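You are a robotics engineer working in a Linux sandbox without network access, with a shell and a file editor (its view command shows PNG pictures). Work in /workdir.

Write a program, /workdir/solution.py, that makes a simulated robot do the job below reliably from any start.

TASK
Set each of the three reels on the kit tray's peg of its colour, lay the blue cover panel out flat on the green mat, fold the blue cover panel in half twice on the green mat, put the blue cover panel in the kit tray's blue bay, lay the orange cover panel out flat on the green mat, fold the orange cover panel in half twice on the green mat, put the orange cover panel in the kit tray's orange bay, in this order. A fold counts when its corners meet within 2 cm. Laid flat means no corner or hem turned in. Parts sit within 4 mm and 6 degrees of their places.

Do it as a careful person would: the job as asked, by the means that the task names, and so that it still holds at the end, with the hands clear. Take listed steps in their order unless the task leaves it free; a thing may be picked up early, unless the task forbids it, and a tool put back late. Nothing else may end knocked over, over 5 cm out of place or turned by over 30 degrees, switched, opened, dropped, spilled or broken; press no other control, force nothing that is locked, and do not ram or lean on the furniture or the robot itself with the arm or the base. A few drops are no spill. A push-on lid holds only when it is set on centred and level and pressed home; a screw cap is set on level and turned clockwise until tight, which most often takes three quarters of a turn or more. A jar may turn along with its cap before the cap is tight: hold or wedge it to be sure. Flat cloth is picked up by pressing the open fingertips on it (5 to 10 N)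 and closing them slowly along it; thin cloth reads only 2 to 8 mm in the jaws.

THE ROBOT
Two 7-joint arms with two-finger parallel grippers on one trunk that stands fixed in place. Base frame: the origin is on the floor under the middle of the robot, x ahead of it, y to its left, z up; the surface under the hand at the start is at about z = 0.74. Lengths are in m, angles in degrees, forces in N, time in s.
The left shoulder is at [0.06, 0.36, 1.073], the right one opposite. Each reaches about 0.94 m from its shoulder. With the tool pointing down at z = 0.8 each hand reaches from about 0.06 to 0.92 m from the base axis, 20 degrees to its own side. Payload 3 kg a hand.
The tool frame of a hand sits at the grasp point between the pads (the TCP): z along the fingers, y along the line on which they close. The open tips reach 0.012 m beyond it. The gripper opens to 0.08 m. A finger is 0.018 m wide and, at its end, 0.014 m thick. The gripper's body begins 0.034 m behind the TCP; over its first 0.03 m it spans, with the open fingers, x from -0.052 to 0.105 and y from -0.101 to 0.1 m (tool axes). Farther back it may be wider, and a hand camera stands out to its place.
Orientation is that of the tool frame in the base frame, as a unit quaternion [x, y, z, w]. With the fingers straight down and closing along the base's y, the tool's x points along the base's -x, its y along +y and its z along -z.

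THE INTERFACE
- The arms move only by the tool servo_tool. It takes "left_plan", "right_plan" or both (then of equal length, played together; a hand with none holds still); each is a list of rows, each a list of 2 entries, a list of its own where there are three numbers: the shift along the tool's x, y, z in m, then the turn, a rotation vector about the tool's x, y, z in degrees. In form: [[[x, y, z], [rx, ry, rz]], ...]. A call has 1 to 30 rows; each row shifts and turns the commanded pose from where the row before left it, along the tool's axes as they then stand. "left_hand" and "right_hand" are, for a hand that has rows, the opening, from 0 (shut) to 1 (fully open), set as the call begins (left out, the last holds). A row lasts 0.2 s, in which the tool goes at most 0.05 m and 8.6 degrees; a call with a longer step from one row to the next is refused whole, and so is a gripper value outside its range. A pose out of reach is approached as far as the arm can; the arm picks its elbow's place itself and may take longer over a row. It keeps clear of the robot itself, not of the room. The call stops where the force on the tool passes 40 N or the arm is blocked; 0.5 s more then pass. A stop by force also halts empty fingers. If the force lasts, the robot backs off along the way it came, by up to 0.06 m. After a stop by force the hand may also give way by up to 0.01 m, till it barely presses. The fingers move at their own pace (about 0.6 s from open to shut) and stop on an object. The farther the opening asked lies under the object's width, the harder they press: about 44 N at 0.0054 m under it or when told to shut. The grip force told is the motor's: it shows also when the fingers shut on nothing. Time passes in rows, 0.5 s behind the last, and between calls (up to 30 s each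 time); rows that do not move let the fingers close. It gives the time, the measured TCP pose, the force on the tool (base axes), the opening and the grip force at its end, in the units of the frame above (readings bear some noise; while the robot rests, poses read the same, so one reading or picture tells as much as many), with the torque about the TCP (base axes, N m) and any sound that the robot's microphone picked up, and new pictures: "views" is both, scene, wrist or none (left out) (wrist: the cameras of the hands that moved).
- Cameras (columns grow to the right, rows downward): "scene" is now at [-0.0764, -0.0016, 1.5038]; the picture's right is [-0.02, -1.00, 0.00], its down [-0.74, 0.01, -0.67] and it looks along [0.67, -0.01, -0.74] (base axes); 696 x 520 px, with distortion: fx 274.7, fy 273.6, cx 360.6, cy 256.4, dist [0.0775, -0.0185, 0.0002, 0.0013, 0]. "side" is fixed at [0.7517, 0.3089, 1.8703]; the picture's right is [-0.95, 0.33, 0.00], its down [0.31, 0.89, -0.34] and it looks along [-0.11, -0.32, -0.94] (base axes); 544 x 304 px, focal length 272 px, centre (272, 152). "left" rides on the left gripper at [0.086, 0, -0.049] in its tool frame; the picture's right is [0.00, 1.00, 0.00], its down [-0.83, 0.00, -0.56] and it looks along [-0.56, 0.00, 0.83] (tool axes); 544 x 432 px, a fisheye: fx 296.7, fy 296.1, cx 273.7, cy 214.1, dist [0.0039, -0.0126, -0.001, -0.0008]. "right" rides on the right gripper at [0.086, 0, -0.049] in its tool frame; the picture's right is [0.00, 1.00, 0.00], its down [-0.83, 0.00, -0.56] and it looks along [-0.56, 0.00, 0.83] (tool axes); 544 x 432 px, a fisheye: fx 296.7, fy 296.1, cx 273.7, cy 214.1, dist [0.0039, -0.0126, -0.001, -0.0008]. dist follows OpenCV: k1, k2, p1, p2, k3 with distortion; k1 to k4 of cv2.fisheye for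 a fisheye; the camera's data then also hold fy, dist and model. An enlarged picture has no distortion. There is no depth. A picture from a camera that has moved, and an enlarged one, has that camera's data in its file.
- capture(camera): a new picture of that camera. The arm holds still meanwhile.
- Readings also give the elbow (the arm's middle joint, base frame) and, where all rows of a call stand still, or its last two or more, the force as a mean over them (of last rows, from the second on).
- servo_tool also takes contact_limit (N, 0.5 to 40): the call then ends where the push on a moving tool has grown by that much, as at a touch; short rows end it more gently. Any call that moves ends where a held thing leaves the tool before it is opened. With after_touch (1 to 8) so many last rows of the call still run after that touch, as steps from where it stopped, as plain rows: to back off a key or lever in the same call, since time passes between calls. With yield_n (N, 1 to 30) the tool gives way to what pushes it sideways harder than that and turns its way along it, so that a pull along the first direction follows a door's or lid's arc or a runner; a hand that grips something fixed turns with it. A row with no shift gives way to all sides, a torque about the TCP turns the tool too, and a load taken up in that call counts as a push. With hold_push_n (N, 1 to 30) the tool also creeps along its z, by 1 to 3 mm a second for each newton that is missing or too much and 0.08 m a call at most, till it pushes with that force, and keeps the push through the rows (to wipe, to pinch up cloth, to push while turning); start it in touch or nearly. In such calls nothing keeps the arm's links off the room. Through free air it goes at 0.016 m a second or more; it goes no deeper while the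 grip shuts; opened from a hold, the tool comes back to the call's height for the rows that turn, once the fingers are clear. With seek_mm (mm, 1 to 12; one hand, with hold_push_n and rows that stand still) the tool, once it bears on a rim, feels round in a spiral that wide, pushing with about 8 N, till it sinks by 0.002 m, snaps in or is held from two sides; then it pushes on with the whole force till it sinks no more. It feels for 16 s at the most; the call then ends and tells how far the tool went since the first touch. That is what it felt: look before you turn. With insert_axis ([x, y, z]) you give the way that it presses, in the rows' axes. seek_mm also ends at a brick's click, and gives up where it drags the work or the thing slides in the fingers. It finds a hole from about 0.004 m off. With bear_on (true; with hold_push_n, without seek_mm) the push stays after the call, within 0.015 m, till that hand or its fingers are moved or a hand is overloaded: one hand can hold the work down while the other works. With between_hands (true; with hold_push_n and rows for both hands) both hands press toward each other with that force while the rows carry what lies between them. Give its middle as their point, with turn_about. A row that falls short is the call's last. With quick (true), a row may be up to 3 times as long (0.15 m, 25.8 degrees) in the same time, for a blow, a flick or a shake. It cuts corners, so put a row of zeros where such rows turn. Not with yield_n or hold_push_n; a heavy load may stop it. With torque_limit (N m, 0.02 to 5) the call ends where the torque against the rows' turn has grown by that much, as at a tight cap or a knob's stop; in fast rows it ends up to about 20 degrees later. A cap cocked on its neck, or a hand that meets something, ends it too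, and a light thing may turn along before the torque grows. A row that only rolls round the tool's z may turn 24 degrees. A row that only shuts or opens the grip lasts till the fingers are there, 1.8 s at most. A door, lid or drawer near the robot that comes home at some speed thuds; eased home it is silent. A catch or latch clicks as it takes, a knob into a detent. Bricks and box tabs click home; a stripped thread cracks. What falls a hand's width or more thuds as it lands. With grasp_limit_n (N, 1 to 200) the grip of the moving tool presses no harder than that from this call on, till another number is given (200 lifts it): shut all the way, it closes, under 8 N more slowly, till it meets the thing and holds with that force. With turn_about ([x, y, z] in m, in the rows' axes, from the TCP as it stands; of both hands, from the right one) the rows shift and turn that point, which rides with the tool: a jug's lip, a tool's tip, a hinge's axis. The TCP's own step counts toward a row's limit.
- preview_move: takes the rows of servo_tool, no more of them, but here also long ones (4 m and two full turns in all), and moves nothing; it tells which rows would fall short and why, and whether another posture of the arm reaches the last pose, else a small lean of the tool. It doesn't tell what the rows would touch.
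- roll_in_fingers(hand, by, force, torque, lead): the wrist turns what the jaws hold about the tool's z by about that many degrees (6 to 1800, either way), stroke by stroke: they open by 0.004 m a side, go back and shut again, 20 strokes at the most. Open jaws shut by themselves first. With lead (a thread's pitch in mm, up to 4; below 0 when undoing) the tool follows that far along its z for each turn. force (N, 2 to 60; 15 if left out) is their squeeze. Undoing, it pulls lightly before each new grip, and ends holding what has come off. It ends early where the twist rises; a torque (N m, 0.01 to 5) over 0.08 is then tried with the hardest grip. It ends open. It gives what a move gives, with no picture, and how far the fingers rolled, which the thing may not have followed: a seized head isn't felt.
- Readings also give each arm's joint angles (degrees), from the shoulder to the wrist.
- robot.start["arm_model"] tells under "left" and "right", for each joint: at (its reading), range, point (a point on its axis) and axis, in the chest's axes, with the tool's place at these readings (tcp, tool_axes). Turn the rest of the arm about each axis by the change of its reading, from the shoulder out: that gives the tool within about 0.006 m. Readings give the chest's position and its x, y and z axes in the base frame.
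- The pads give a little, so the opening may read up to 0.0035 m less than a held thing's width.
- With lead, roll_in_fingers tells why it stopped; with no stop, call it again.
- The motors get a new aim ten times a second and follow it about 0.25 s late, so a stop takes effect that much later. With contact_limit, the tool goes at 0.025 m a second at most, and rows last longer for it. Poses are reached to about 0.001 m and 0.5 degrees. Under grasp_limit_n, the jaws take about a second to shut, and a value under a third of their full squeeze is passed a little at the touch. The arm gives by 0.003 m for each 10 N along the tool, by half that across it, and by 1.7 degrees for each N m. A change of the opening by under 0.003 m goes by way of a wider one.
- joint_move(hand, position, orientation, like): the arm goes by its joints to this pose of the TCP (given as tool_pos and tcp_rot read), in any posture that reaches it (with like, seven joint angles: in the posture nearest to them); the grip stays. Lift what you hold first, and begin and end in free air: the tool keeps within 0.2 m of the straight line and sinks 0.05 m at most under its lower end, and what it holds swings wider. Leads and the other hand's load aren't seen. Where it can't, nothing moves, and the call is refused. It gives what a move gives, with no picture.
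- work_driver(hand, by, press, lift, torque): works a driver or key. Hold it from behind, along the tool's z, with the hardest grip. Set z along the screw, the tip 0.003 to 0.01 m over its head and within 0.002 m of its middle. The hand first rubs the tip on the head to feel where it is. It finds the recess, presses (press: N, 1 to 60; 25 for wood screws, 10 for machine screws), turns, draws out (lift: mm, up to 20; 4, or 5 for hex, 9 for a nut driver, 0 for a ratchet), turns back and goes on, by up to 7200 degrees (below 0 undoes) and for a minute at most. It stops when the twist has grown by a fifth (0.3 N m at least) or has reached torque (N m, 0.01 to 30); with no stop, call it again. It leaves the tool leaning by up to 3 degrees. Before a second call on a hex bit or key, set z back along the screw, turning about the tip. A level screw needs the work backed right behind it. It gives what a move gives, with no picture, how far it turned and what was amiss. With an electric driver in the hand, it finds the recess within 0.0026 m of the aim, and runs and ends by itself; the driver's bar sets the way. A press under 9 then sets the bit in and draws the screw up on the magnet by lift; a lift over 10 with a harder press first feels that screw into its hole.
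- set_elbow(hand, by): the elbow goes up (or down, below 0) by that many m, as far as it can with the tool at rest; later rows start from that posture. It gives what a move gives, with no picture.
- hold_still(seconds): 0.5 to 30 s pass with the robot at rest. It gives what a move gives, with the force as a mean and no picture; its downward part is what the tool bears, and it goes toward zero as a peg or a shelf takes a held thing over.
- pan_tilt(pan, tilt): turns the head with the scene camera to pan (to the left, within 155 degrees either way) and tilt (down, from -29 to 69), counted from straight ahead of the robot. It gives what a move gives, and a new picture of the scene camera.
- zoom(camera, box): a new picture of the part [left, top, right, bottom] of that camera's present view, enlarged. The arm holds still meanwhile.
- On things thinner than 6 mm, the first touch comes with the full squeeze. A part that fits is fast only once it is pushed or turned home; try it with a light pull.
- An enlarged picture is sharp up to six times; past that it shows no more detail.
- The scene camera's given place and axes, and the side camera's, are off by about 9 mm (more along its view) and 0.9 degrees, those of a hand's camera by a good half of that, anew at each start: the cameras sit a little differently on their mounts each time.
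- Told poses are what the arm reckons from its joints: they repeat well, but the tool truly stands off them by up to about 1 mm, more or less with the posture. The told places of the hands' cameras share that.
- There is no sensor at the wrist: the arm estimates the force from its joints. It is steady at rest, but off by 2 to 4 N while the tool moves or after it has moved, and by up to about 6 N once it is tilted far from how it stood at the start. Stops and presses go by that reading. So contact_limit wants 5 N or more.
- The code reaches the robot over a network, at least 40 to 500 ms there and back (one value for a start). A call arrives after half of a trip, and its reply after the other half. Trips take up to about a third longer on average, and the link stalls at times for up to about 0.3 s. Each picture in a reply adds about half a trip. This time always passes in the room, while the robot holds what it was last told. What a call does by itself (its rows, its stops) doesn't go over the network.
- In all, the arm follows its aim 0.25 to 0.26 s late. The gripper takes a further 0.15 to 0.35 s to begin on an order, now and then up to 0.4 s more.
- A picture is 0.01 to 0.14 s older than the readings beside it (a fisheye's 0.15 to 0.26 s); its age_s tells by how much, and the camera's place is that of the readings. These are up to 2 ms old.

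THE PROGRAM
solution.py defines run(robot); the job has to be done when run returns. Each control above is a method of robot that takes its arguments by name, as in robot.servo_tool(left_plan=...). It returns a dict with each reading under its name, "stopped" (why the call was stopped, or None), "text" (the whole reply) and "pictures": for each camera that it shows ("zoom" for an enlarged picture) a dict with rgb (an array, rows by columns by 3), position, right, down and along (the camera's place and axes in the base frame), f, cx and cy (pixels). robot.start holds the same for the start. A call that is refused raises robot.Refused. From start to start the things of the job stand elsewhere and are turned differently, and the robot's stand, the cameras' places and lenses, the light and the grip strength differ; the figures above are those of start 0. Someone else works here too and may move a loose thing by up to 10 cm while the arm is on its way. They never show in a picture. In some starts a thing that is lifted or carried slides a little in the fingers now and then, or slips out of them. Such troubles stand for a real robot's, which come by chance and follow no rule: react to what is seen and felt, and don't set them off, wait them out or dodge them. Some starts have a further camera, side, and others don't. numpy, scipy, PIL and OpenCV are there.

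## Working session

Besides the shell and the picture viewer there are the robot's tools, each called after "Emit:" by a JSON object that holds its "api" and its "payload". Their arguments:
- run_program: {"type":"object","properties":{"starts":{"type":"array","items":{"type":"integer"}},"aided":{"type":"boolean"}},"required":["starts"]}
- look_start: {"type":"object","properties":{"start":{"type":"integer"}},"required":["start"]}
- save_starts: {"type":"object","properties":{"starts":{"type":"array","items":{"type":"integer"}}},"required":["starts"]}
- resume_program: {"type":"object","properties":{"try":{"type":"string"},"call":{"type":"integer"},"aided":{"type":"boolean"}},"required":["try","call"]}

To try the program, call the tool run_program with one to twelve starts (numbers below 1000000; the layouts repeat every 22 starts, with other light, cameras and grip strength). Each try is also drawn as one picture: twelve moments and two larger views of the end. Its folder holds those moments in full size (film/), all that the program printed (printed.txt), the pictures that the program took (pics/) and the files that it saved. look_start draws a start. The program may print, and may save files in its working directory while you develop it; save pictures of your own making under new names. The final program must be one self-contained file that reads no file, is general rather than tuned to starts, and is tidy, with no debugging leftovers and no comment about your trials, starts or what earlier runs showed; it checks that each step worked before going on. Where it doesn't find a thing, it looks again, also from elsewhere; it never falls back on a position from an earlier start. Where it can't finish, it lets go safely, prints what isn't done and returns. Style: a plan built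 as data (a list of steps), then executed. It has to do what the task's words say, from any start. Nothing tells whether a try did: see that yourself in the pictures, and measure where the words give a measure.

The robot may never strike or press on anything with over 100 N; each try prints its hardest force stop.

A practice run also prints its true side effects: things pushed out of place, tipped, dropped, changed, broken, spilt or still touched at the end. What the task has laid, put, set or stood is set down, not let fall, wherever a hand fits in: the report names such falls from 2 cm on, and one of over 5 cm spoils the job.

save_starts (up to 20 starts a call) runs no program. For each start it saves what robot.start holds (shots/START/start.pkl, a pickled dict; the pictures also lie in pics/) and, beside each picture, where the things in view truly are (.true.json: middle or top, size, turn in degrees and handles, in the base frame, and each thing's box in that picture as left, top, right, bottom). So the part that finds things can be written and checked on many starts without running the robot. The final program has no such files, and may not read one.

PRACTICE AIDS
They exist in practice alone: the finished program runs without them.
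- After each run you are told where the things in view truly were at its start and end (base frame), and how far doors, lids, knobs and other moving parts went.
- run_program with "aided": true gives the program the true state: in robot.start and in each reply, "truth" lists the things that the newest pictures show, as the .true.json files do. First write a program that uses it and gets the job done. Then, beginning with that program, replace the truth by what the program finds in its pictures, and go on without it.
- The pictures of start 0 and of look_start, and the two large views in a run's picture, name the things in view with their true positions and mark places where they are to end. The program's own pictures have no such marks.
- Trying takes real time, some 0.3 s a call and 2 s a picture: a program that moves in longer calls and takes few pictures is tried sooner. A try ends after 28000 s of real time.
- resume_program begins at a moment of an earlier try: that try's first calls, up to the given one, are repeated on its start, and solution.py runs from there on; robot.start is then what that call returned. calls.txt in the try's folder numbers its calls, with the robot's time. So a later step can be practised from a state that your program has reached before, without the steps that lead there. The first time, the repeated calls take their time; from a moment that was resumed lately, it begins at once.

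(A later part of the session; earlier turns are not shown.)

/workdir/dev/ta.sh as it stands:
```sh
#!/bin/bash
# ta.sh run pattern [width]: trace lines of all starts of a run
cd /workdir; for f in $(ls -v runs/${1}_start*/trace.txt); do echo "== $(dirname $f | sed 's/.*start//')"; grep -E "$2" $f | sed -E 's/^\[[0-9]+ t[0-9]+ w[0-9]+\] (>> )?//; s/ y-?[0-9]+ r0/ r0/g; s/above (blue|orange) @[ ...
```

Emit:
{"api": "run_program", "payload": {"starts": [1,2,6,0,10,4,9,3,12,13,18,5], "aided": true}}

```text
start 1: the program ran to its end; ended at 256 s after 150 calls; force stops 0; side effects: none; picture: runs/071_start1/film.png
truly, at the start (base frame, m): kit tray middle [0.573, -0.367, 0.777], turned -100.0 degrees; orange thread reel middle [0.483, 0.008, 0.767], turned 112.0 degrees; blue thread reel middle [0.779, -0.116, 0.765], turned -84.0 degrees; elastic reel middle [0.687, -0.154, 0.757], turned 28.0 degrees; blue cover panel middle [0.36, 0.196, 0.739], its own corners [[0.226, 0.366, 0.705], [0.232, 0.026, 0.718], [0.503, 0.03, 0.742], [0.488, 0.371, 0.742]], 100% lying open; green mat top [0.44, -0.135, 0.742], turned -90.0 degrees; kit tray's blue bay top [0.459, -0.348, 0.746], turned -100.0 degrees; orange cover panel middle [0.593, 0.208, 0.741], its own corners [[0.777, 0.072, 0.74], [0.693, 0.402, 0.74], [0.418, 0.341, 0.743], [0.502, 0.011, 0.742]], 100% lying open; kit tray's orange bay top [0.687, -0.386, 0.745], turned -100.0 degrees
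truly, at the end (base frame, m): kit tray middle [0.57, -0.501, 0.775], turned -101.0 degrees; orange thread reel middle [0.556, -0.577, 0.791], turned 106.0 degrees; blue thread reel middle [0.585, -0.423, 0.791], turned -78.0 degrees; elastic reel middle [0.571, -0.501, 0.783], turned 60.0 degrees; blue cover panel middle [0.375, -0.048, 0.743], its own corners [[0.226, 0.036, 0.734], [0.234, 0.031, 0.736], [0.515, 0.034, 0.742], [0.507, 0.034, 0.744]], 53% lying open; green mat top [0.44, -0.135, 0.742], turned -90.0 degrees; kit tray's blue bay top [0.457, -0.479, 0.744], turned -101.0 degrees; orange cover panel middle [0.72, 0.255, 0.74], its own corners [[0.869, 0.08, 0.74], [0.862, 0.422, 0.74], [0.58, 0.423, 0.741], [0.588, 0.083, 0.74]], 100% lying open; kit tray's orange bay top [0.684, -0.522, 0.744], turned -101.0 degrees
truly, parts that move: top grey cabinet drawer slides from 0 (shut) to 315 (open) mm: 0 at the start, 0 to 0 on the way, 0 at the end
set reel 3 of 3 on its peg: the jaws missed the blue reel
fold the blue panel in half again: the right hand fell short of [  0.289  -0.125   0.778  90.    -13.     22.   ]

start 2: the program ran to its end; ended at 233 s after 145 calls; force stops 7, the hardest at 40 N; side effects: none; picture: runs/071_start2/film.png
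truly, at the start (base frame, m): kit tray middle [0.556, -0.322, 0.775], turned 68.0 degrees; orange thread reel middle [0.707, -0.012, 0.765], turned -157.0 degrees; blue thread reel middle [0.518, 0.053, 0.767], turned -137.0 degrees; elastic reel middle [0.524, -0.054, 0.759], turned 80.0 degrees; blue cover panel middle [0.36, 0.404, 0.739], its own corners [[0.219, 0.562, 0.695], [0.236, 0.224, 0.735], [0.516, 0.25, 0.744], [0.473, 0.589, 0.741]], 100% lying open; green mat top [0.44, 0.065, 0.742], turned -90.0 degrees; kit tray's blue bay top [0.663, -0.365, 0.744], turned 68.0 degrees; orange cover panel middle [0.611, 0.384, 0.741], its own corners [[0.788, 0.239, 0.74], [0.721, 0.573, 0.74], [0.443, 0.525, 0.742], [0.511, 0.191, 0.742]], 100% lying open; kit tray's orange bay top [0.449, -0.279, 0.744], turned 68.0 degrees
truly, at the end (base frame, m): kit tray middle [0.556, -0.322, 0.775], turned 68.0 degrees; orange thread reel middle [0.584, -0.25, 0.791], turned -162.0 degrees; blue thread reel middle [0.527, -0.394, 0.791], turned -141.0 degrees; elastic reel middle [0.556, -0.323, 0.783], turned 84.0 degrees; blue cover panel middle [0.423, 0.068, 0.743], its own corners [[0.278, 0.243, 0.742], [0.285, -0.099, 0.742], [0.567, -0.085, 0.742], [0.56, 0.224, 0.743]], 98% lying open; green mat top [0.44, 0.065, 0.742], turned -90.0 degrees; kit tray's blue bay top [0.663, -0.365, 0.744], turned 68.0 degrees; orange cover panel middle [0.72, 0.456, 0.74], its own corners [[0.869, 0.281, 0.74], [0.863, 0.622, 0.74], [0.581, 0.625, 0.741], [0.587, 0.284, 0.74]], 100% lying open; kit tray's orange bay top [0.449, -0.279, 0.744], turned 68.0 degrees
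truly, parts that move: top grey cabinet drawer slides from 0 (shut) to 315 (open) mm: 0 at the start, 0 to 0 on the way, 0 at the end
fold the blue panel in half: the fingers did not get hold of the cloth
fold the blue panel in half: the fingertips do not come to rest on the cloth
fold the blue panel in half: the fingertips do not come to rest on the cloth

start 6: the program ran to its end; ended at 167 s after 113 calls; force stops 0; side effects: none; picture: runs/071_start6/film.png
truly, at the start (base frame, m): kit tray middle [0.602, -0.413, 0.775], turned -95.0 degrees; orange thread reel middle [0.634, -0.15, 0.765], turned 151.0 degrees; blue thread reel middle [0.659, -0.08, 0.765], turned -173.0 degrees; elastic reel middle [0.727, 0.016, 0.757], turned 134.0 degrees; blue cover panel middle [0.361, 0.309, 0.739], its own corners [[0.219, 0.458, 0.688], [0.246, 0.123, 0.738], [0.524, 0.163, 0.74], [0.465, 0.499, 0.741]], 100% lying open; green mat top [0.44, -0.035, 0.742], turned -90.0 degrees; kit tray's blue bay top [0.487, -0.403, 0.744], turned -95.0 degrees; orange cover panel middle [0.625, 0.292, 0.741], its own corners [[0.743, 0.096, 0.74], [0.793, 0.433, 0.74], [0.515, 0.482, 0.741], [0.466, 0.145, 0.742]], 100% lying open; kit tray's orange bay top [0.717, -0.423, 0.744], turned -95.0 degrees
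truly, at the end (base frame, m): kit tray middle [0.6, -0.414, 0.775], turned -95.0 degrees; orange thread reel middle [0.593, -0.493, 0.791], turned 157.0 degrees; blue thread reel middle [0.606, -0.337, 0.791], turned 12.0 degrees; elastic reel middle [0.599, -0.415, 0.783], turned 130.0 degrees; blue cover panel middle [0.45, -0.039, 0.743], its own corners [[0.32, 0.146, 0.742], [0.298, -0.19, 0.742], [0.568, -0.209, 0.748], [0.595, 0.116, 0.743]], 99% lying open; green mat top [0.44, -0.035, 0.742], turned -90.0 degrees; kit tray's blue bay top [0.485, -0.404, 0.744], turned -95.0 degrees; orange cover panel middle [0.722, 0.355, 0.74], its own corners [[0.872, 0.181, 0.74], [0.863, 0.523, 0.74], [0.581, 0.523, 0.741], [0.59, 0.182, 0.74]], 100% lying open; kit tray's orange bay top [0.715, -0.425, 0.744], turned -95.0 degrees
truly, parts that move: top grey cabinet drawer slides from 0 (shut) to 315 (open) mm: 0 at the start, 0 to 0 on the way, 0 at the end
set reel 2 of 3 on its peg: a move was stopped in row 10 (right hand): the held thing left the tool; the commanded pose is now the measured one
lay the blue panel out flat on the mat: the blue panel does not lie open
lay the blue panel out flat on the mat: the blue panel does not lie open
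lay the blue panel out flat on the mat: the blue panel does not lie open

start 0: the program ran to its end; ended at 274 s after 146 calls; force stops 0; side effects: none; picture: runs/071_start0/film.png
truly, at the start (base frame, m): kit tray middle [0.657, -0.388, 0.775], turned 120.0 degrees; orange thread reel middle [0.601, -0.057, 0.767], turned 143.0 degrees; blue thread reel middle [0.888, -0.082, 0.765], turned -56.0 degrees; elastic reel middle [0.875, 0.017, 0.757], turned 139.0 degrees; blue cover panel middle [0.517, 0.331, 0.74], its own corners [[0.384, 0.517, 0.737], [0.377, 0.177, 0.711], [0.642, 0.15, 0.742], [0.664, 0.491, 0.741]], 100% lying open; green mat top [0.59, 0.015, 0.742], turned -90.0 degrees; kit tray's blue bay top [0.757, -0.331, 0.744], turned 120.0 degrees; orange cover panel middle [0.797, 0.333, 0.741], its own corners [[0.959, 0.171, 0.74], [0.925, 0.51, 0.74], [0.644, 0.49, 0.743], [0.678, 0.152, 0.742]], 100% lying open; kit tray's orange bay top [0.557, -0.446, 0.744], turned 120.0 degrees
truly, at the end (base frame, m): kit tray middle [0.657, -0.388, 0.775], turned 120.0 degrees; orange thread reel middle [0.619, -0.32, 0.791], turned 144.0 degrees; blue thread reel middle [0.696, -0.455, 0.791], turned -48.0 degrees; elastic reel middle [0.656, -0.388, 0.783], turned 139.0 degrees; blue cover panel middle [0.594, 0.015, 0.742], its own corners [[0.442, 0.187, 0.742], [0.454, -0.153, 0.742], [0.736, -0.152, 0.742], [0.723, 0.19, 0.744]], 100% lying open; green mat top [0.59, 0.015, 0.742], turned -90.0 degrees; kit tray's blue bay top [0.757, -0.331, 0.744], turned 120.0 degrees; orange cover panel middle [0.87, 0.405, 0.74], its own corners [[1.02, 0.231, 0.74], [1.01, 0.573, 0.74], [0.728, 0.571, 0.741], [0.74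, 0.232, 0.74]], 100% lying open; kit tray's orange bay top [0.557, -0.446, 0.744], turned 120.0 degrees
truly, parts that move: top grey cabinet drawer slides from 0 (shut) to 315 (open) mm: 0 at the start, 0 to 0 on the way, 0 at the end
set reel 3 of 3 on its peg: the hand met something on its way to the black reel
fold the blue panel in half: the left hand fell short of [ 4.73000e-01  1.60000e-02  7.77000e-01  3.60964e+02 -1.50000e+01
  0.00000e+00]
fold the blue panel in half: the left hand fell short of [ 4.73000e-01  1.60000e-02  7.77000e-01  3.60964e+02 -1.50000e+01
  0.00000e+00]
fold the blue panel in half: the left hand fell short of [ 4.73000e-01  1.60000e-02  7.77000e-01  3.60964e+02 -1.50000e+01
  0.00000e+00]

start 10: the program ran to its end; ended at 321 s after 184 calls; force stops 0; side effects: none; picture: runs/071_start10/film.png
truly, at the start (base frame, m): kit tray middle [0.695, -0.374, 0.776], turned 92.0 degrees; orange thread reel middle [0.848, -0.078, 0.765], turned 99.0 degrees; blue thread reel middle [0.784, -0.01, 0.765], turned 16.0 degrees; elastic reel middle [0.612, -0.151, 0.759], turned 82.0 degrees; blue cover panel middle [0.507, 0.22, 0.739], its own corners [[0.377, 0.388, 0.7], [0.382, 0.048, 0.718], [0.653, 0.057, 0.742], [0.631, 0.397, 0.742]], 99% lying open; green mat top [0.59, -0.085, 0.742], turned -90.0 degrees; kit tray's blue bay top [0.81, -0.371, 0.745], turned 92.0 degrees; orange cover panel middle [0.757, 0.22, 0.741], its own corners [[0.924, 0.063, 0.74], [0.88, 0.401, 0.74], [0.599, 0.373, 0.743], [0.643, 0.035, 0.742]], 100% lying open; kit tray's orange bay top [0.579, -0.377, 0.745], turned 92.0 degrees
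truly, at the end (base frame, m): kit tray middle [0.697, -0.415, 0.775], turned 91.0 degrees; orange thread reel middle [0.695, -0.336, 0.791], turned 116.0 degrees; blue thread reel middle [0.698, -0.493, 0.791], turned 18.0 degrees; elastic reel middle [0.696, -0.414, 0.783], turned 77.0 degrees; blue cover panel middle [0.59, -0.063, 0.747], its own corners [[0.669, 0.014, 0.742], [0.663, -0.004, 0.752], [0.624, 0.039, 0.742], [0.649, 0.024, 0.745]], 29% lying open; green mat top [0.59, -0.085, 0.742], turned -90.0 degrees; kit tray's blue bay top [0.812, -0.412, 0.744], turned 91.0 degrees; orange cover panel middle [0.87, 0.305, 0.74], its own corners [[1.019, 0.131, 0.74], [1.011, 0.473, 0.74], [0.729, 0.472, 0.741], [0.739, 0.133, 0.74]], 100% lying open; kit tray's orange bay top [0.581, -0.417, 0.744], turned 91.0 degrees
truly, parts that move: top grey cabinet drawer slides from 0 (shut) to 315 (open) mm: 0 at the start, 0 to 0 on the way, 0 at the end

start 4: the program ran to its end; ended at 294 s after 182 calls; force stops 9, the hardest at 40 N; side effects: none; picture: runs/071_start4/film.png
truly, at the start (base frame, m): kit tray middle [0.611, -0.382, 0.775], turned 113.0 degrees; orange thread reel middle [0.543, -0.133, 0.767], turned -99.0 degrees; blue thread reel middle [0.846, 0.064, 0.765], turned -121.0 degrees; elastic reel middle [0.831, -0.036, 0.757], turned 49.0 degrees; blue cover panel middle [0.405, 0.334, 0.739], its own corners [[0.269, 0.498, 0.696], [0.283, 0.159, 0.721], [0.555, 0.174, 0.742], [0.525, 0.514, 0.742]], 99% lying open; green mat top [0.49, 0.015, 0.742], turned -90.0 degrees; kit tray's blue bay top [0.717, -0.337, 0.744], turned 113.0 degrees; orange cover panel middle [0.693, 0.365, 0.741], its own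 corners [[0.784, 0.154, 0.74], [0.878, 0.482, 0.74], [0.609, 0.567, 0.741], [0.516, 0.24, 0.741]], 100% lying open; kit tray's orange bay top [0.504, -0.427, 0.744], turned 113.0 degrees
truly, at the end (base frame, m): kit tray middle [0.611, -0.383, 0.775], turned 113.0 degrees; orange thread reel middle [0.58, -0.311, 0.791], turned -101.0 degrees; blue thread reel middle [0.64, -0.456, 0.791], turned -126.0 degrees; elastic reel middle [0.906, -0.028, 0.757], turned 53.0 degrees; blue cover panel middle [0.49, 0.018, 0.742], its own corners [[0.33, 0.182, 0.742], [0.358, -0.156, 0.742], [0.639, -0.14, 0.742], [0.612, 0.196, 0.744]], 100% lying open; green mat top [0.49, 0.015, 0.742], turned -90.0 degrees; kit tray's blue bay top [0.717, -0.338, 0.744], turned 113.0 degrees; orange cover panel middle [0.772, 0.405, 0.74], its own corners [[0.921, 0.23, 0.74], [0.914, 0.572, 0.74], [0.632, 0.572, 0.741], [0.639, 0.233, 0.74]], 100% lying open; kit tray's orange bay top [0.504, -0.428, 0.744], turned 113.0 degrees
truly, parts that move: top grey cabinet drawer slides from 0 (shut) to 315 (open) mm: 0 at the start, 0 to 0 on the way, 0 at the end
set reel 2 of 3 on its peg: the jaws missed the black reel
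set reel 3 of 3 on its peg: the jaws missed the black reel
set reel 3 of 3 on its peg: the jaws missed the black reel
set reel 3 of 3 on its peg: the jaws missed the black reel
fold the blue panel in half: the fingertips do not come to rest on the cloth
fold the blue panel in half: the fingers did not get hold of the cloth
fold the blue panel in half: the fingertips do not come to rest on the cloth

start 9: the program ran to its end; ended at 376 s after 190 calls; force stops 3, the hardest at 40 N; side effects: none; picture: runs/071_start9/film.png
truly, at the start (base frame, m): kit tray middle [0.647, -0.317, 0.776], turned -132.0 degrees; orange thread reel middle [0.7, 0.163, 0.765], turned 152.0 degrees; blue thread reel middle [0.532, 0.018, 0.767], turned -61.0 degrees; elastic reel middle [0.765, 0.017, 0.757], turned 91.0 degrees; blue cover panel middle [0.421, 0.371, 0.74], its own corners [[0.292, 0.561, 0.74], [0.277, 0.222, 0.71], [0.54, 0.187, 0.744], [0.571, 0.527, 0.741]], 100% lying open; green mat top [0.49, 0.015, 0.742], turned -90.0 degrees; kit tray's blue bay top [0.561, -0.239, 0.746], turned -132.0 degrees; orange cover panel middle [0.69, 0.361, 0.741], its own corners [[0.771, 0.148, 0.74], [0.878, 0.472, 0.74], [0.612, 0.566, 0.741], [0.51, 0.24, 0.741]], 100% lying open; kit tray's orange bay top [0.732, -0.394, 0.745], turned -132.0 degrees
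truly, at the end (base frame, m): kit tray middle [0.656, -0.387, 0.775], turned -112.0 degrees; orange thread reel middle [0.627, -0.458, 0.791], turned 176.0 degrees; blue thread reel middle [0.685, -0.315, 0.791], turned -47.0 degrees; elastic reel middle [0.656, -0.386, 0.783], turned 115.0 degrees; blue cover panel middle [0.495, -0.062, 0.746], its own corners [[0.583, 0.011, 0.742], [0.562, 0.011, 0.745], [0.546, 0.033, 0.742], [0.565, 0.008, 0.742]], 28% lying open; green mat top [0.49, 0.015, 0.742], turned -90.0 degrees; kit tray's blue bay top [0.549, -0.343, 0.744], turned -112.0 degrees; orange cover panel middle [0.771, 0.406, 0.74], its own corners [[0.914, 0.229, 0.74], [0.916, 0.57, 0.74], [0.635, 0.577, 0.741], [0.635, 0.237, 0.74]], 100% lying open; kit tray's orange bay top [0.763, -0.43, 0.744], turned -112.0 degrees
truly, parts that move: top grey cabinet drawer slides from 0 (shut) to 315 (open) mm: 0 at the start, 0 to 0 on the way, 0 at the end

start 3: the program ran to its end; ended at 392 s after 201 calls; force stops 0; side effects: none; picture: runs/071_start3/film.png
truly, at the start (base frame, m): kit tray middle [0.55, -0.21, 0.777], turned -4.0 degrees; orange thread reel middle [0.819, -0.009, 0.765], turned -60.0 degrees; blue thread reel middle [0.723, 0.074, 0.765], turned 174.0 degrees; elastic reel middle [0.781, -0.124, 0.757], turned 43.0 degrees; blue cover panel middle [0.46, 0.274, 0.739], its own corners [[0.326, 0.45, 0.714], [0.33, 0.109, 0.714], [0.597, 0.103, 0.742], [0.594, 0.445, 0.742]], 100% lying open; green mat top [0.54, -0.035, 0.742], turned -90.0 degrees; kit tray's blue bay top [0.542, -0.325, 0.746], turned -4.0 degrees; orange cover panel middle [0.687, 0.26, 0.741], its own corners [[0.863, 0.114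, 0.74], [0.798, 0.449, 0.74], [0.52, 0.402, 0.743], [0.585, 0.068, 0.742]], 100% lying open; kit tray's orange bay top [0.557, -0.094, 0.746], turned -4.0 degrees
truly, at the end (base frame, m): kit tray middle [0.631, -0.387, 0.776], turned -64.0 degrees; orange thread reel middle [0.665, -0.457, 0.791], turned -115.0 degrees; blue thread reel middle [0.596, -0.317, 0.793], turned 118.0 degrees; elastic reel middle [0.63, -0.387, 0.784], turned -54.0 degrees; blue cover panel middle [0.545, -0.073, 0.747], its own corners [[0.628, -0.001, 0.742], [0.606, -0.001, 0.745], [0.586, 0.028, 0.742], [0.616, 0.002, 0.743]], 29% lying open; green mat top [0.54, -0.035, 0.742], turned -90.0 degrees; kit tray's blue bay top [0.527, -0.438, 0.745], turned -64.0 degrees; orange cover panel middle [0.82, 0.355, 0.74], its own corners [[0.972, 0.183, 0.74], [0.959, 0.525, 0.74], [0.677, 0.521, 0.741], [0.691, 0.181, 0.74]], 100% lying open; kit tray's orange bay top [0.734, -0.335, 0.745], turned -64.0 degrees
truly, parts that move: top grey cabinet drawer slides from 0 (shut) to 315 (open) mm: 0 at the start, 0 to 0 on the way, 0 at the end

start 12: the program ran to its end; ended at 258 s after 153 calls; force stops 0; side effects: none; picture: runs/071_start12/film.png
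truly, at the start (base frame, m): kit tray middle [0.639, -0.469, 0.775], turned -97.0 degrees; orange thread reel middle [0.749, -0.094, 0.765], turned 39.0 degrees; blue thread reel middle [0.598, -0.12, 0.767], turned 58.0 degrees; elastic reel middle [0.492, -0.195, 0.759], turned -102.0 degrees; blue cover panel middle [0.434, 0.261, 0.741], its own corners [[0.291, 0.44, 0.74], [0.288, 0.098, 0.738], [0.569, 0.088, 0.743], [0.572, 0.429, 0.74]], 100% lying open; green mat top [0.49, -0.085, 0.742], turned -90.0 degrees; kit tray's blue bay top [0.524, -0.455, 0.744], turned -97.0 degrees; orange cover panel middle [0.663, 0.282, 0.741], its own corners [[0.784, 0.087, 0.74], [0.828, 0.425, 0.74], [0.55, 0.47, 0.741], [0.506, 0.132, 0.741]], 100% lying open; kit tray's orange bay top [0.753, -0.483, 0.744], turned -97.0 degrees
truly, at the end (base frame, m): kit tray middle [0.639, -0.469, 0.775], turned -97.0 degrees; orange thread reel middle [0.629, -0.546, 0.791], turned 40.0 degrees; blue thread reel middle [0.649, -0.392, 0.791], turned 57.0 degrees; elastic reel middle [0.639, -0.469, 0.783], turned -100.0 degrees; blue cover panel middle [0.47, -0.036, 0.753], its own corners [[0.553, 0.038, 0.742], [0.535, 0.038, 0.747], [0.496, 0.022, 0.742], [0.485, 0.028, 0.743]], 26% lying open; green mat top [0.49, -0.085, 0.742], turned -90.0 degrees; kit tray's blue bay top [0.524, -0.455, 0.744], turned -97.0 degrees; orange cover panel middle [0.772, 0.305, 0.74], its own corners [[0.924, 0.133, 0.74], [0.912, 0.474, 0.74], [0.63, 0.471, 0.741], [0.642, 0.131, 0.74]], 100% lying open; kit tray's orange bay top [0.753, -0.483, 0.744], turned -97.0 degrees
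truly, parts that move: top grey cabinet drawer slides from 0 (shut) to 315 (open) mm: 0 at the start, 0 to 0 on the way, 0 at the end

start 13: the program ran to its end; ended at 239 s after 139 calls; force stops 1, the hardest at 40 N; side effects: none; picture: runs/071_start13/film.png
truly, at the start (base frame, m): kit tray middle [0.541, -0.359, 0.775], turned -80.0 degrees; orange thread reel middle [0.708, 0.066, 0.765], turned 81.0 degrees; blue thread reel middle [0.58, -0.104, 0.767], turned 163.0 degrees; elastic reel middle [0.497, -0.058, 0.759], turned 34.0 degrees; blue cover panel middle [0.406, 0.372, 0.739], its own corners [[0.278, 0.549, 0.709], [0.282, 0.209, 0.705], [0.541, 0.199, 0.744], [0.542, 0.541, 0.741]], 100% lying open; green mat top [0.49, 0.015, 0.742], turned -90.0 degrees; kit tray's blue bay top [0.428, -0.379, 0.744], turned -80.0 degrees; orange cover panel middle [0.696, 0.285, 0.741], its own corners [[0.87, 0.136, 0.74], [0.81, 0.472, 0.74], [0.531, 0.43, 0.743], [0.592, 0.096, 0.742]], 100% lying open; kit tray's orange bay top [0.655, -0.339, 0.744], turned -80.0 degrees
truly, at the end (base frame, m): kit tray middle [0.541, -0.359, 0.775], turned -80.0 degrees; orange thread reel middle [0.554, -0.436, 0.791], turned 88.0 degrees; blue thread reel middle [0.527, -0.281, 0.791], turned 162.0 degrees; elastic reel middle [0.54, -0.359, 0.783], turned 145.0 degrees; blue cover panel middle [0.497, 0.02, 0.745], its own corners [[0.348, 0.186, 0.742], [0.371, -0.15, 0.742], [0.65, -0.111, 0.742], [0.63, 0.168, 0.744]], 93% lying open; green mat top [0.49, 0.015, 0.742], turned -90.0 degrees; kit tray's blue bay top [0.428, -0.379, 0.744], turned -80.0 degrees; orange cover panel middle [0.77, 0.404, 0.74], its own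 corners [[0.92, 0.231, 0.74], [0.911, 0.572, 0.74], [0.628, 0.572, 0.741], [0.64, 0.232, 0.74]], 100% lying open; kit tray's orange bay top [0.655, -0.339, 0.744], turned -80.0 degrees
truly, parts that move: top grey cabinet drawer slides from 0 (shut) to 315 (open) mm: 0 at the start, 0 to 0 on the way, 0 at the end
fold the blue panel in half: the fingers did not get hold of the cloth
fold the blue panel in half: the fingers did not get hold of the cloth
fold the blue panel in half: the blue panel does not lie open

start 18: the program ran to its end; ended at 350 s after 219 calls; force stops 0; side effects: none; picture: runs/071_start18/film.png
truly, at the start (base frame, m): kit tray middle [0.573, -0.461, 0.775], turned 93.0 degrees; orange thread reel middle [0.721, -0.237, 0.765], turned -95.0 degrees; blue thread reel middle [0.789, -0.08, 0.765], turned 156.0 degrees; elastic reel middle [0.707, -0.064, 0.757], turned -94.0 degrees; blue cover panel middle [0.401, 0.231, 0.738], its own corners [[0.272, 0.398, 0.693], [0.281, 0.058, 0.713], [0.547, 0.068, 0.742], [0.524, 0.409, 0.741]], 98% lying open; green mat top [0.49, -0.085, 0.742], turned -90.0 degrees; kit tray's blue bay top [0.688, -0.454, 0.744], turned 93.0 degrees; orange cover panel middle [0.664, 0.266, 0.741], its own corners [[0.789, 0.074, 0.74], [0.827, 0.413, 0.74], [0.548, 0.452, 0.741], [0.51, 0.113, 0.743]], 100% lying open; kit tray's orange bay top [0.458, -0.467, 0.744], turned 93.0 degrees
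truly, at the end (base frame, m): kit tray middle [0.573, -0.461, 0.775], turned 93.0 degrees; orange thread reel middle [0.568, -0.384, 0.791], turned -102.0 degrees; blue thread reel middle [0.577, -0.538, 0.791], turned 154.0 degrees; elastic reel middle [0.573, -0.461, 0.783], turned -93.0 degrees; blue cover panel middle [0.497, -0.133, 0.746], its own corners [[0.562, -0.04, 0.742], [0.538, -0.04, 0.743], [0.528, -0.031, 0.742], [0.553, -0.051, 0.742]], 27% lying open; green mat top [0.49, -0.085, 0.742], turned -90.0 degrees; kit tray's blue bay top [0.688, -0.454, 0.744], turned 93.0 degrees; orange cover panel middle [0.769, 0.307, 0.74], its own corners [[0.914, 0.129, 0.74], [0.913, 0.471, 0.74], [0.632, 0.477, 0.741], [0.632, 0.138, 0.74]], 100% lying open; kit tray's orange bay top [0.458, -0.467, 0.744], turned 93.0 degrees
truly, parts that move: top grey cabinet drawer slides from 0 (shut) to 315 (open) mm: 0 at the start, 0 to 0 on the way, 0 at the end
set reel 2 of 3 on its peg: the jaws missed the black reel

start 5: the program ran to its end; ended at 281 s after 163 calls; force stops 2, the hardest at 40 N; side effects: none; picture: runs/071_start5/film.png
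truly, at the start (base frame, m): kit tray middle [0.591, -0.384, 0.775], turned 96.0 degrees; orange thread reel middle [0.84, -0.034, 0.765], turned -39.0 degrees; blue thread reel middle [0.811, -0.141, 0.765], turned -64.0 degrees; elastic reel middle [0.573, -0.107, 0.759], turned 40.0 degrees; blue cover panel middle [0.472, 0.314, 0.74], its own corners [[0.322, 0.482, 0.723], [0.337, 0.142, 0.737], [0.618, 0.15, 0.744], [0.598, 0.491, 0.741]], 100% lying open; green mat top [0.54, -0.035, 0.742], turned -90.0 degrees; kit tray's blue bay top [0.706, -0.372, 0.744], turned 96.0 degrees; orange cover panel middle [0.741, 0.312, 0.741], its own corners [[0.843, 0.107, 0.74], [0.92, 0.439, 0.74], [0.647, 0.51, 0.741], [0.57, 0.178, 0.741]], 100% lying open; kit tray's orange bay top [0.476, -0.396, 0.744], turned 96.0 degrees
truly, at the end (base frame, m): kit tray middle [0.584, -0.382, 0.775], turned 95.0 degrees; orange thread reel middle [0.577, -0.304, 0.791], turned -40.0 degrees; blue thread reel middle [0.592, -0.459, 0.791], turned -57.0 degrees; elastic reel middle [0.584, -0.381, 0.783], turned 35.0 degrees; blue cover panel middle [0.455, -0.05, 0.742], its own corners [[0.336, 0.014, 0.7], [0.349, 0.011, 0.717], [0.592, 0.037, 0.742], [0.572, 0.049, 0.744]], 50% lying open; green mat top [0.54, -0.035, 0.742], turned -90.0 degrees; kit tray's blue bay top [0.699, -0.371, 0.744], turned 95.0 degrees; orange cover panel middle [0.822, 0.354, 0.74], its own corners [[0.972, 0.18, 0.74], [0.963, 0.522, 0.74], [0.681, 0.522, 0.741], [0.691, 0.181, 0.74]], 100% lying open; kit tray's orange bay top [0.469, -0.393, 0.744], turned 95.0 degrees
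truly, parts that move: top grey cabinet drawer slides from 0 (shut) to 315 (open) mm: 0 at the start, 0 to 0 on the way, 0 at the end
set reel 2 of 3 on its peg: the jaws missed the blue reel
fold the blue panel in half: the fingers did not get hold of the cloth
fold the blue panel in half again: the right hand fell short of [  0.432  -0.133   0.844  90.    -13.      5.   ]
```

```bash
cd /workdir; dev/ta.sh 071 "above blue.*H near|risen|trouble|TROUBLE|STOP|SHORT|cycle|False|>> N" 180; for f in $(ls -v runs/071_start*/trace.txt); do echo $f $(grep -m1 "Q MAX" $f | sed 's/.*|//'); done | sed 's/runs.071_//; s/.trace.txt//'
```

```text
== 0
N 0 V 3 15
take_reel TROUBLE the hand met something on its way to the black reel r:121,-11,46 r0.75 F-1 w79.9
mount_reel TROUBLE the hand met something on its way to the black reel r:121,-11,46 r0.75 F-1 w79.9
SHORT _move2  reach, approached as far as the arm can: row 14 (row 14: the arm is stretched; short by 0.009 m and 2.0 degrees) right joints allow a turn about the tool's z of: [270
SHORT _move2 of reach, approached as far as the arm can: row 1 (row 1: the arm is stretched; short by 0.012 m and 0.0 degrees) left joints allow a turn about the tool's z of: [300.
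press TROUBLE the left hand fell short of [ 4.73000e-01  1.60000e-02  7.77000e-01  3.60964e+02 -1.50000e+01
pinch TROUBLE the left hand fell short of [ 4.73000e-01  1.60000e-02  7.77000e-01  3.60964e+02 -1.50000e+01
SHORT _move2  reach, approached as far as the arm can: row 15 (row 15: the arm is stretched; short by 0.007 m and 2.0 degrees) right joints allow a turn about the tool's z of: [270
SHORT _move2 of reach, approached as far as the arm can: row 1 (row 1: the arm is stretched; short by 0.012 m and 0.0 degrees) left joints allow a turn about the tool's z of: [300.
press TROUBLE the left hand fell short of [ 4.73000e-01  1.60000e-02  7.77000e-01  3.60964e+02 -1.50000e+01
pinch TROUBLE the left hand fell short of [ 4.73000e-01  1.60000e-02  7.77000e-01  3.60964e+02 -1.50000e+01
SHORT _move2  reach, approached as far as the arm can: row 14 (row 14: the arm is stretched; short by 0.007 m and 2.0 degrees) right joints allow a turn about the tool's z of: [270
SHORT _move2 of reach, approached as far as the arm can: row 1 (row 1: the arm is stretched; short by 0.011 m and 0.0 degrees) left joints allow a turn about the tool's z of: [300.
press TROUBLE the left hand fell short of [ 4.73000e-01  1.60000e-02  7.77000e-01  3.60964e+02 -1.50000e+01
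pinch TROUBLE the left hand fell short of [ 4.73000e-01  1.60000e-02  7.77000e-01  3.60964e+02 -1.50000e+01
== fold the blue panel in half False elbow-wall 0.24 elbowz 1.06
== 1
N 1 V 0 8
STOP mount_reel row 3 (right hand): it sank and bears again, or is held from two side r:127,-242,54 r0.51 F1 w48.6
take_reel TROUBLE the jaws missed the blue reel r:338,20,39 r0.76 F-0 w0.0
mount_reel TROUBLE the jaws missed the blue reel r:338,20,39 r0.76 F-0 w0.0
 H near -8,6 far -8,0 ang 0.8 top12
SHORT _move2 ached as far as the arm can: row 2 (row 2: the arm would meet the robot's body; short by 0.004 m and 1.0 degrees) right_tool_pos: [0.2697, -0.1236, 0.7487] right_tcp_r
take_hem TROUBLE the right hand fell short of [  0.289  -0.125   0.778  90.    -13.     22.   ] l:-185,155,7 r0.39 F-0 w80.1 r:-172,12,7 r0.32 F-3 w79.8
SHORT lift proached as far as the arm can: row 3 (row 3: the arm would meet the other arm; short by 0.023 m and 0.0 degrees) right_tool_pos: [0.2697, -0.1234, 0.7487] right_tcp_rot
== fold the blue panel in half again False elbow-wall 0.49 elbowz 1.21
== 2
N 2 V 1 15
STOP sink row 7 (right hand): the force on the tool passed its limit at 40 N (t l:108,5,15 r0.57 F0 w38.6 r:-144,8,16 r0.49 F2 w39.0
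pinch TROUBLE the fingers did not get hold of the cloth l:108,5,15 r0.57 F8 w2.0 r:-142,8,15 r0.49 F0 w0.0
STOP sink row 2 (right hand): the force on the tool passed its limit at 40 N (t l:119,8,15 r0.58 F2 w38.6 r:-143,9,17 r0.49 F0 w39.0
STOP sink row 1 (right hand): the force on the tool passed its limit at 40 N (t l:119,8,14 r0.58 F1 w38.6 r:-142,8,15 r0.49 F2 w39.0
STOP sink row 7 (right hand): the force on the tool passed its limit at 40 N (t l:119,7,15 r0.58 F0 w38.6 r:-142,8,15 r0.49 F2 w39.0
press TROUBLE the fingertips do not come to rest on the cloth l:119,7,15 r0.58 F0 w38.6 r:-142,8,15 r0.49 F2 w39.0
pinch TROUBLE the fingertips do not come to rest on the cloth l:119,7,15 r0.58 F0 w38.6 r:-142,8,15 r0.49 F2 w39.0
STOP sink row 7 (right hand): the force on the tool passed its limit at 40 N (t l:119,8,15 r0.58 F1 w38.6 r:-143,8,15 r0.49 F2 w39.0
STOP sink row 4 (right hand): the force on the tool passed its limit at 40 N (t l:119,8,15 r0.58 F3 w39.0 r:-142,8,16 r0.49 F0 w39.0
STOP sink row 3 (right hand): the force on the tool passed its limit at 40 N (t l:119,8,14 r0.58 F1 w39.0 r:-143,9,16 r0.49 F1 w39.0
press TROUBLE the fingertips do not come to rest on the cloth l:119,8,14 r0.58 F1 w39.0 r:-143,9,16 r0.49 F1 w39.0
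pinch TROUBLE the fingertips do not come to rest on the cloth l:119,8,14 r0.58 F1 w39.0 r:-143,9,16 r0.49 F1 w39.0
== fold the blue panel in half False elbow-wall 0.19 elbowz 1.31
== 3
N 3 V 7 15
STOP mount_reel row 3 (right hand): it sank and bears again, or is held from two side r:9,-173,53 r0.51 F4 w48.9
 H near -8,6 far -7,2 ang 0.4 top12
risen l[50,29,6,149,34,-25,-72] r[102,35,-48,145,138,16,-166]
cycle way 2 sunk -0.3 w 3.9 3.9 hang 146,139,176,149 Q MAX 51 19,-8,0 -3,-8,3 -23,21,0 7,-5,1 top25
== 4
N 4 V 5 15
take_reel TROUBLE the jaws missed the black reel r:341,-52,22 r0.84 F4 w0.0
SHORT feel of reach, approached as far as the arm can: row 1 (row 1: the arm is stretched; short by 0.031 m and 0.0 degrees) right joints allow a turn about the tool's z of: [300.0
take_reel TROUBLE the jaws missed the black reel r:403,-48,49 r0.89 F3 w0.0
SHORT feel of reach, approached as far as the arm can: row 1 (row 1: the arm is stretched; short by 0.032 m and 0.0 degrees) right joints allow a turn about the tool's z of: [310.0
take_reel TROUBLE the jaws missed the black reel r:403,-48,51 r0.89 F2 w0.0
SHORT feel of reach, approached as far as the arm can: row 1 (row 1: the arm is stretched; short by 0.033 m and 0.0 degrees) right joints allow a turn about the tool's z of: [300.0
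take_reel TROUBLE the jaws missed the black reel r:404,-48,52 r0.90 F2 w0.0
== set reel 3 of 3 on its peg False elbow-wall 0.24 elbowz 0.99
STOP sink row 7 (left hand): the force on the tool passed its limit at 40 N (th l:-123,0,16 r0.46 F2 w38.6 r:127,13,15 r0.68 F1 w38.6
STOP sink row 7 (left hand): the force on the tool passed its limit at 40 N (th l:-122,0,16 r0.46 F3 w38.6 r:127,13,15 r0.68 F2 w38.6
STOP sink row 3 (left hand): the force on the tool passed its limit at 40 N (th l:-122,0,15 r0.46 F3 w38.6 r:128,13,15 r0.68 F2 w38.6
press TROUBLE the fingertips do not come to rest on the cloth l:-122,0,15 r0.46 F3 w38.6 r:128,13,15 r0.68 F2 w38.6
pinch TROUBLE the fingertips do not come to rest on the cloth l:-122,0,15 r0.46 F3 w38.6 r:128,13,15 r0.68 F2 w38.6
STOP sink row 4 (left hand): the force on the tool passed its limit at 40 N (th l:-122,-0,15 r0.46 F3 w38.6 r:128,12,15 r0.68 F2 w38.6
STOP sink row 7 (left hand): the force on the tool passed its limit at 40 N (th l:-123,-0,16 r0.46 F2 w38.6 r:127,12,15 r0.68 F3 w38.6
STOP pinch row 1 (left hand): the force on the tool passed its limit at 40 N (th l:-123,-0,15 r0.46 F2 w23.8 r:128,12,15 r0.68 F2 w24.8
pinch TROUBLE the fingers did not get hold of the cloth l:-123,-0,15 r0.46 F0 w0.7 r:128,12,15 r0.68 F2 w1.3
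STOP sink row 3 (left hand): the force on the tool passed its limit at 40 N (th l:-123,-0,15 r0.46 F3 w38.6 r:127,16,15 r0.68 F5 w38.9
STOP sink row 7 (left hand): the force on the tool passed its limit at 40 N (th l:-122,-2,16 r0.46 F3 w38.6 r:128,15,15 r0.68 F2 w38.9
STOP sink row 7 (left hand): the force on the tool passed its limit at 40 N (th l:-122,-1,15 r0.46 F2 w38.6 r:128,15,15 r0.68 F3 w38.9
press TROUBLE the fingertips do not come to rest on the cloth l:-122,-1,15 r0.46 F2 w38.6 r:128,15,15 r0.68 F3 w38.9
pinch TROUBLE the fingertips do not come to rest on the cloth l:-122,-1,15 r0.46 F2 w38.6 r:128,15,15 r0.68 F3 w38.9
== fold the blue panel in half False elbow-wall 0.24 elbowz 1.18
== 5
N 5 V 11 15
take_reel TROUBLE the jaws missed the blue reel r:271,-105,37 r0.78 F-2 w0.0
STOP pinch row 2 (left hand): the force on the tool passed its limit at 40 N (th l:-104,21,15 r0.53 F2 w1.9 r:146,2,15 r0.71 F0 w0.0
pinch TROUBLE the fingers did not get hold of the cloth l:-104,21,15 r0.53 F2 w1.9 r:146,2,15 r0.71 F0 w0.0
STOP pinch row 1 (left hand): the force on the tool passed its limit at 40 N (th l:-99,22,15 r0.53 F5 w2.2 r:145,-1,15 r0.71 F-1 w1.5
 H near -9,8 far -8,1 ang 4.4 top12
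risen l[59,30,-2,148,28,-22,-64] r[101,34,-49,147,137,17,-167]
SHORT _move2 proached as far as the arm can: row 6 (row 6: the arm would meet the other arm; short by 0.01 m and 1.0 degrees) right_tool_pos: [0.3924, -0.1278, 0.8085] right_tcp_ro
== fold the blue panel in half again False elbow-wall 0.34 elbowz 1.29
== 6
N 6 V 2 8
STOP _move2 row 10 (right hand): the held thing left the tool; the commanded pose 
mount_reel TROUBLE a move was stopped in row 10 (right hand): the held thing left the tool; the commanded pose is now the measured one 
== lay the blue panel out flat on the mat False elbow-wall 0.29 elbowz 1.14
== 9
N 9 V 6 8
STOP sink row 4 (left hand): the force on the tool passed its limit at 40 N (th l:-118,4,14 r0.46 F1 w38.9 r:133,3,15 r0.68 F1 w38.6
STOP sink row 1 (left hand): the force on the tool passed its limit at 40 N (th l:-117,4,16 r0.46 F2 w38.9 r:133,4,15 r0.68 F1 w38.9
STOP pinch row 2 (left hand): the force on the tool passed its limit at 40 N (th l:-118,5,14 r0.46 F2 w1.8 r:133,4,15 r0.68 F-0 w1.8
 H near -7,7 far -7,0 ang 1.0 top12
risen l[74,28,-14,156,16,-25,-46] r[-44,-56,118,156,132,33,-133]
cycle way 1 sunk -0.3 w 2.5 2.8 hang 156,151,182,154 Q MAX 43 19,-5,0 -2,-5,3 -18,17,0 1,-8,0 top27
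== 10
N 10 V 4 8
 H near -8,5 far -6,0 ang 0.2 top13
risen l[55,30,-7,145,15,-20,-58] r[79,31,-34,137,137,10,-176]
cycle way 4 sunk -0.0 w 3.8 3.2 hang 158,139,189,168 Q MAX 59 18,-4,0 12,-22,10 -27,21,0 -2,6,3 top26
== 12
N 12 V 8 8
 H near -7,6 far -7,0 ang 0.8 top13
risen l[72,28,-11,156,20,-26,-49] r[-41,-60,117,156,132,36,-128]
cycle way 3 sunk 0.1 w 1.5 1.9 hang 178,173,224,224 Q MAX 69 36,6,0 18,6,5 -21,-10,0 -32,-3,1 top52
== 13
N 13 V 9 15
pinch TROUBLE the fingers did not get hold of the cloth l:-119,4,15 r0.46 F0 w0.0 r:131,8,15 r0.68 F7 w1.8
STOP sink row 3 (left hand): the force on the tool passed its limit at 40 N (th l:-120,5,15 r0.46 F1 w38.9 r:141,13,15 r0.69 F1 w38.9
pinch TROUBLE the fingers did not get hold of the cloth l:-119,4,15 r0.46 F5 w0.7 r:142,12,14 r0.69 F6 w1.8
== fold the blue panel in half False elbow-wall 0.24 elbowz 1.17
== 18
N 18 V 10 8
take_reel TROUBLE the jaws missed the black reel r:216,21,26 r0.71 F0 w0.0
mount_reel TROUBLE the jaws missed the black reel r:216,21,26 r0.71 F0 w0.0
 H near -7,6 far -7,0 ang 0.8 top12
risen l[76,28,-16,156,16,-26,-45] r[-44,-55,118,156,133,33,-134]
cycle way 5 sunk -0.2 w 2.4 2.7 hang 148,142,175,148 Q MAX 29 14,-2,0 -11,0,2 -11,12,0 7,-11,0 top39
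cycle way 1 sunk -0.0 w 2.4 2.7 hang 154,150,186,157 Q MAX 36 17,-1,0 -6,-2,2 -17,10,0 7,-7,1 top36
cycle way 3 sunk -0.0 w 2.2 2.7 hang 163,160,190,160 Q MAX 35 17,1,0 -7,1,1 -17,10,0 8,-10,0 top32
start0
start1
start2
start3 Q MAX 14 7,1,1 -5,-5,3 1,2,0 -2,2,1 top20
start4
start5
start6
start9 Q MAX 17 10,4,0 -3,-3,6 1,-2,0 -7,1,1 top22
start10 Q MAX 15 6,0,2 -6,-4,10 1,1,0 -1,2,2 top18
start12 Q MAX 14 7,2,1 -3,-4,7 2,-0,0 -6,3,1 top22
start13
start18 Q MAX 14 6,4,1 -5,-2,5 2,-0,0 -2,-2,1 top20
```

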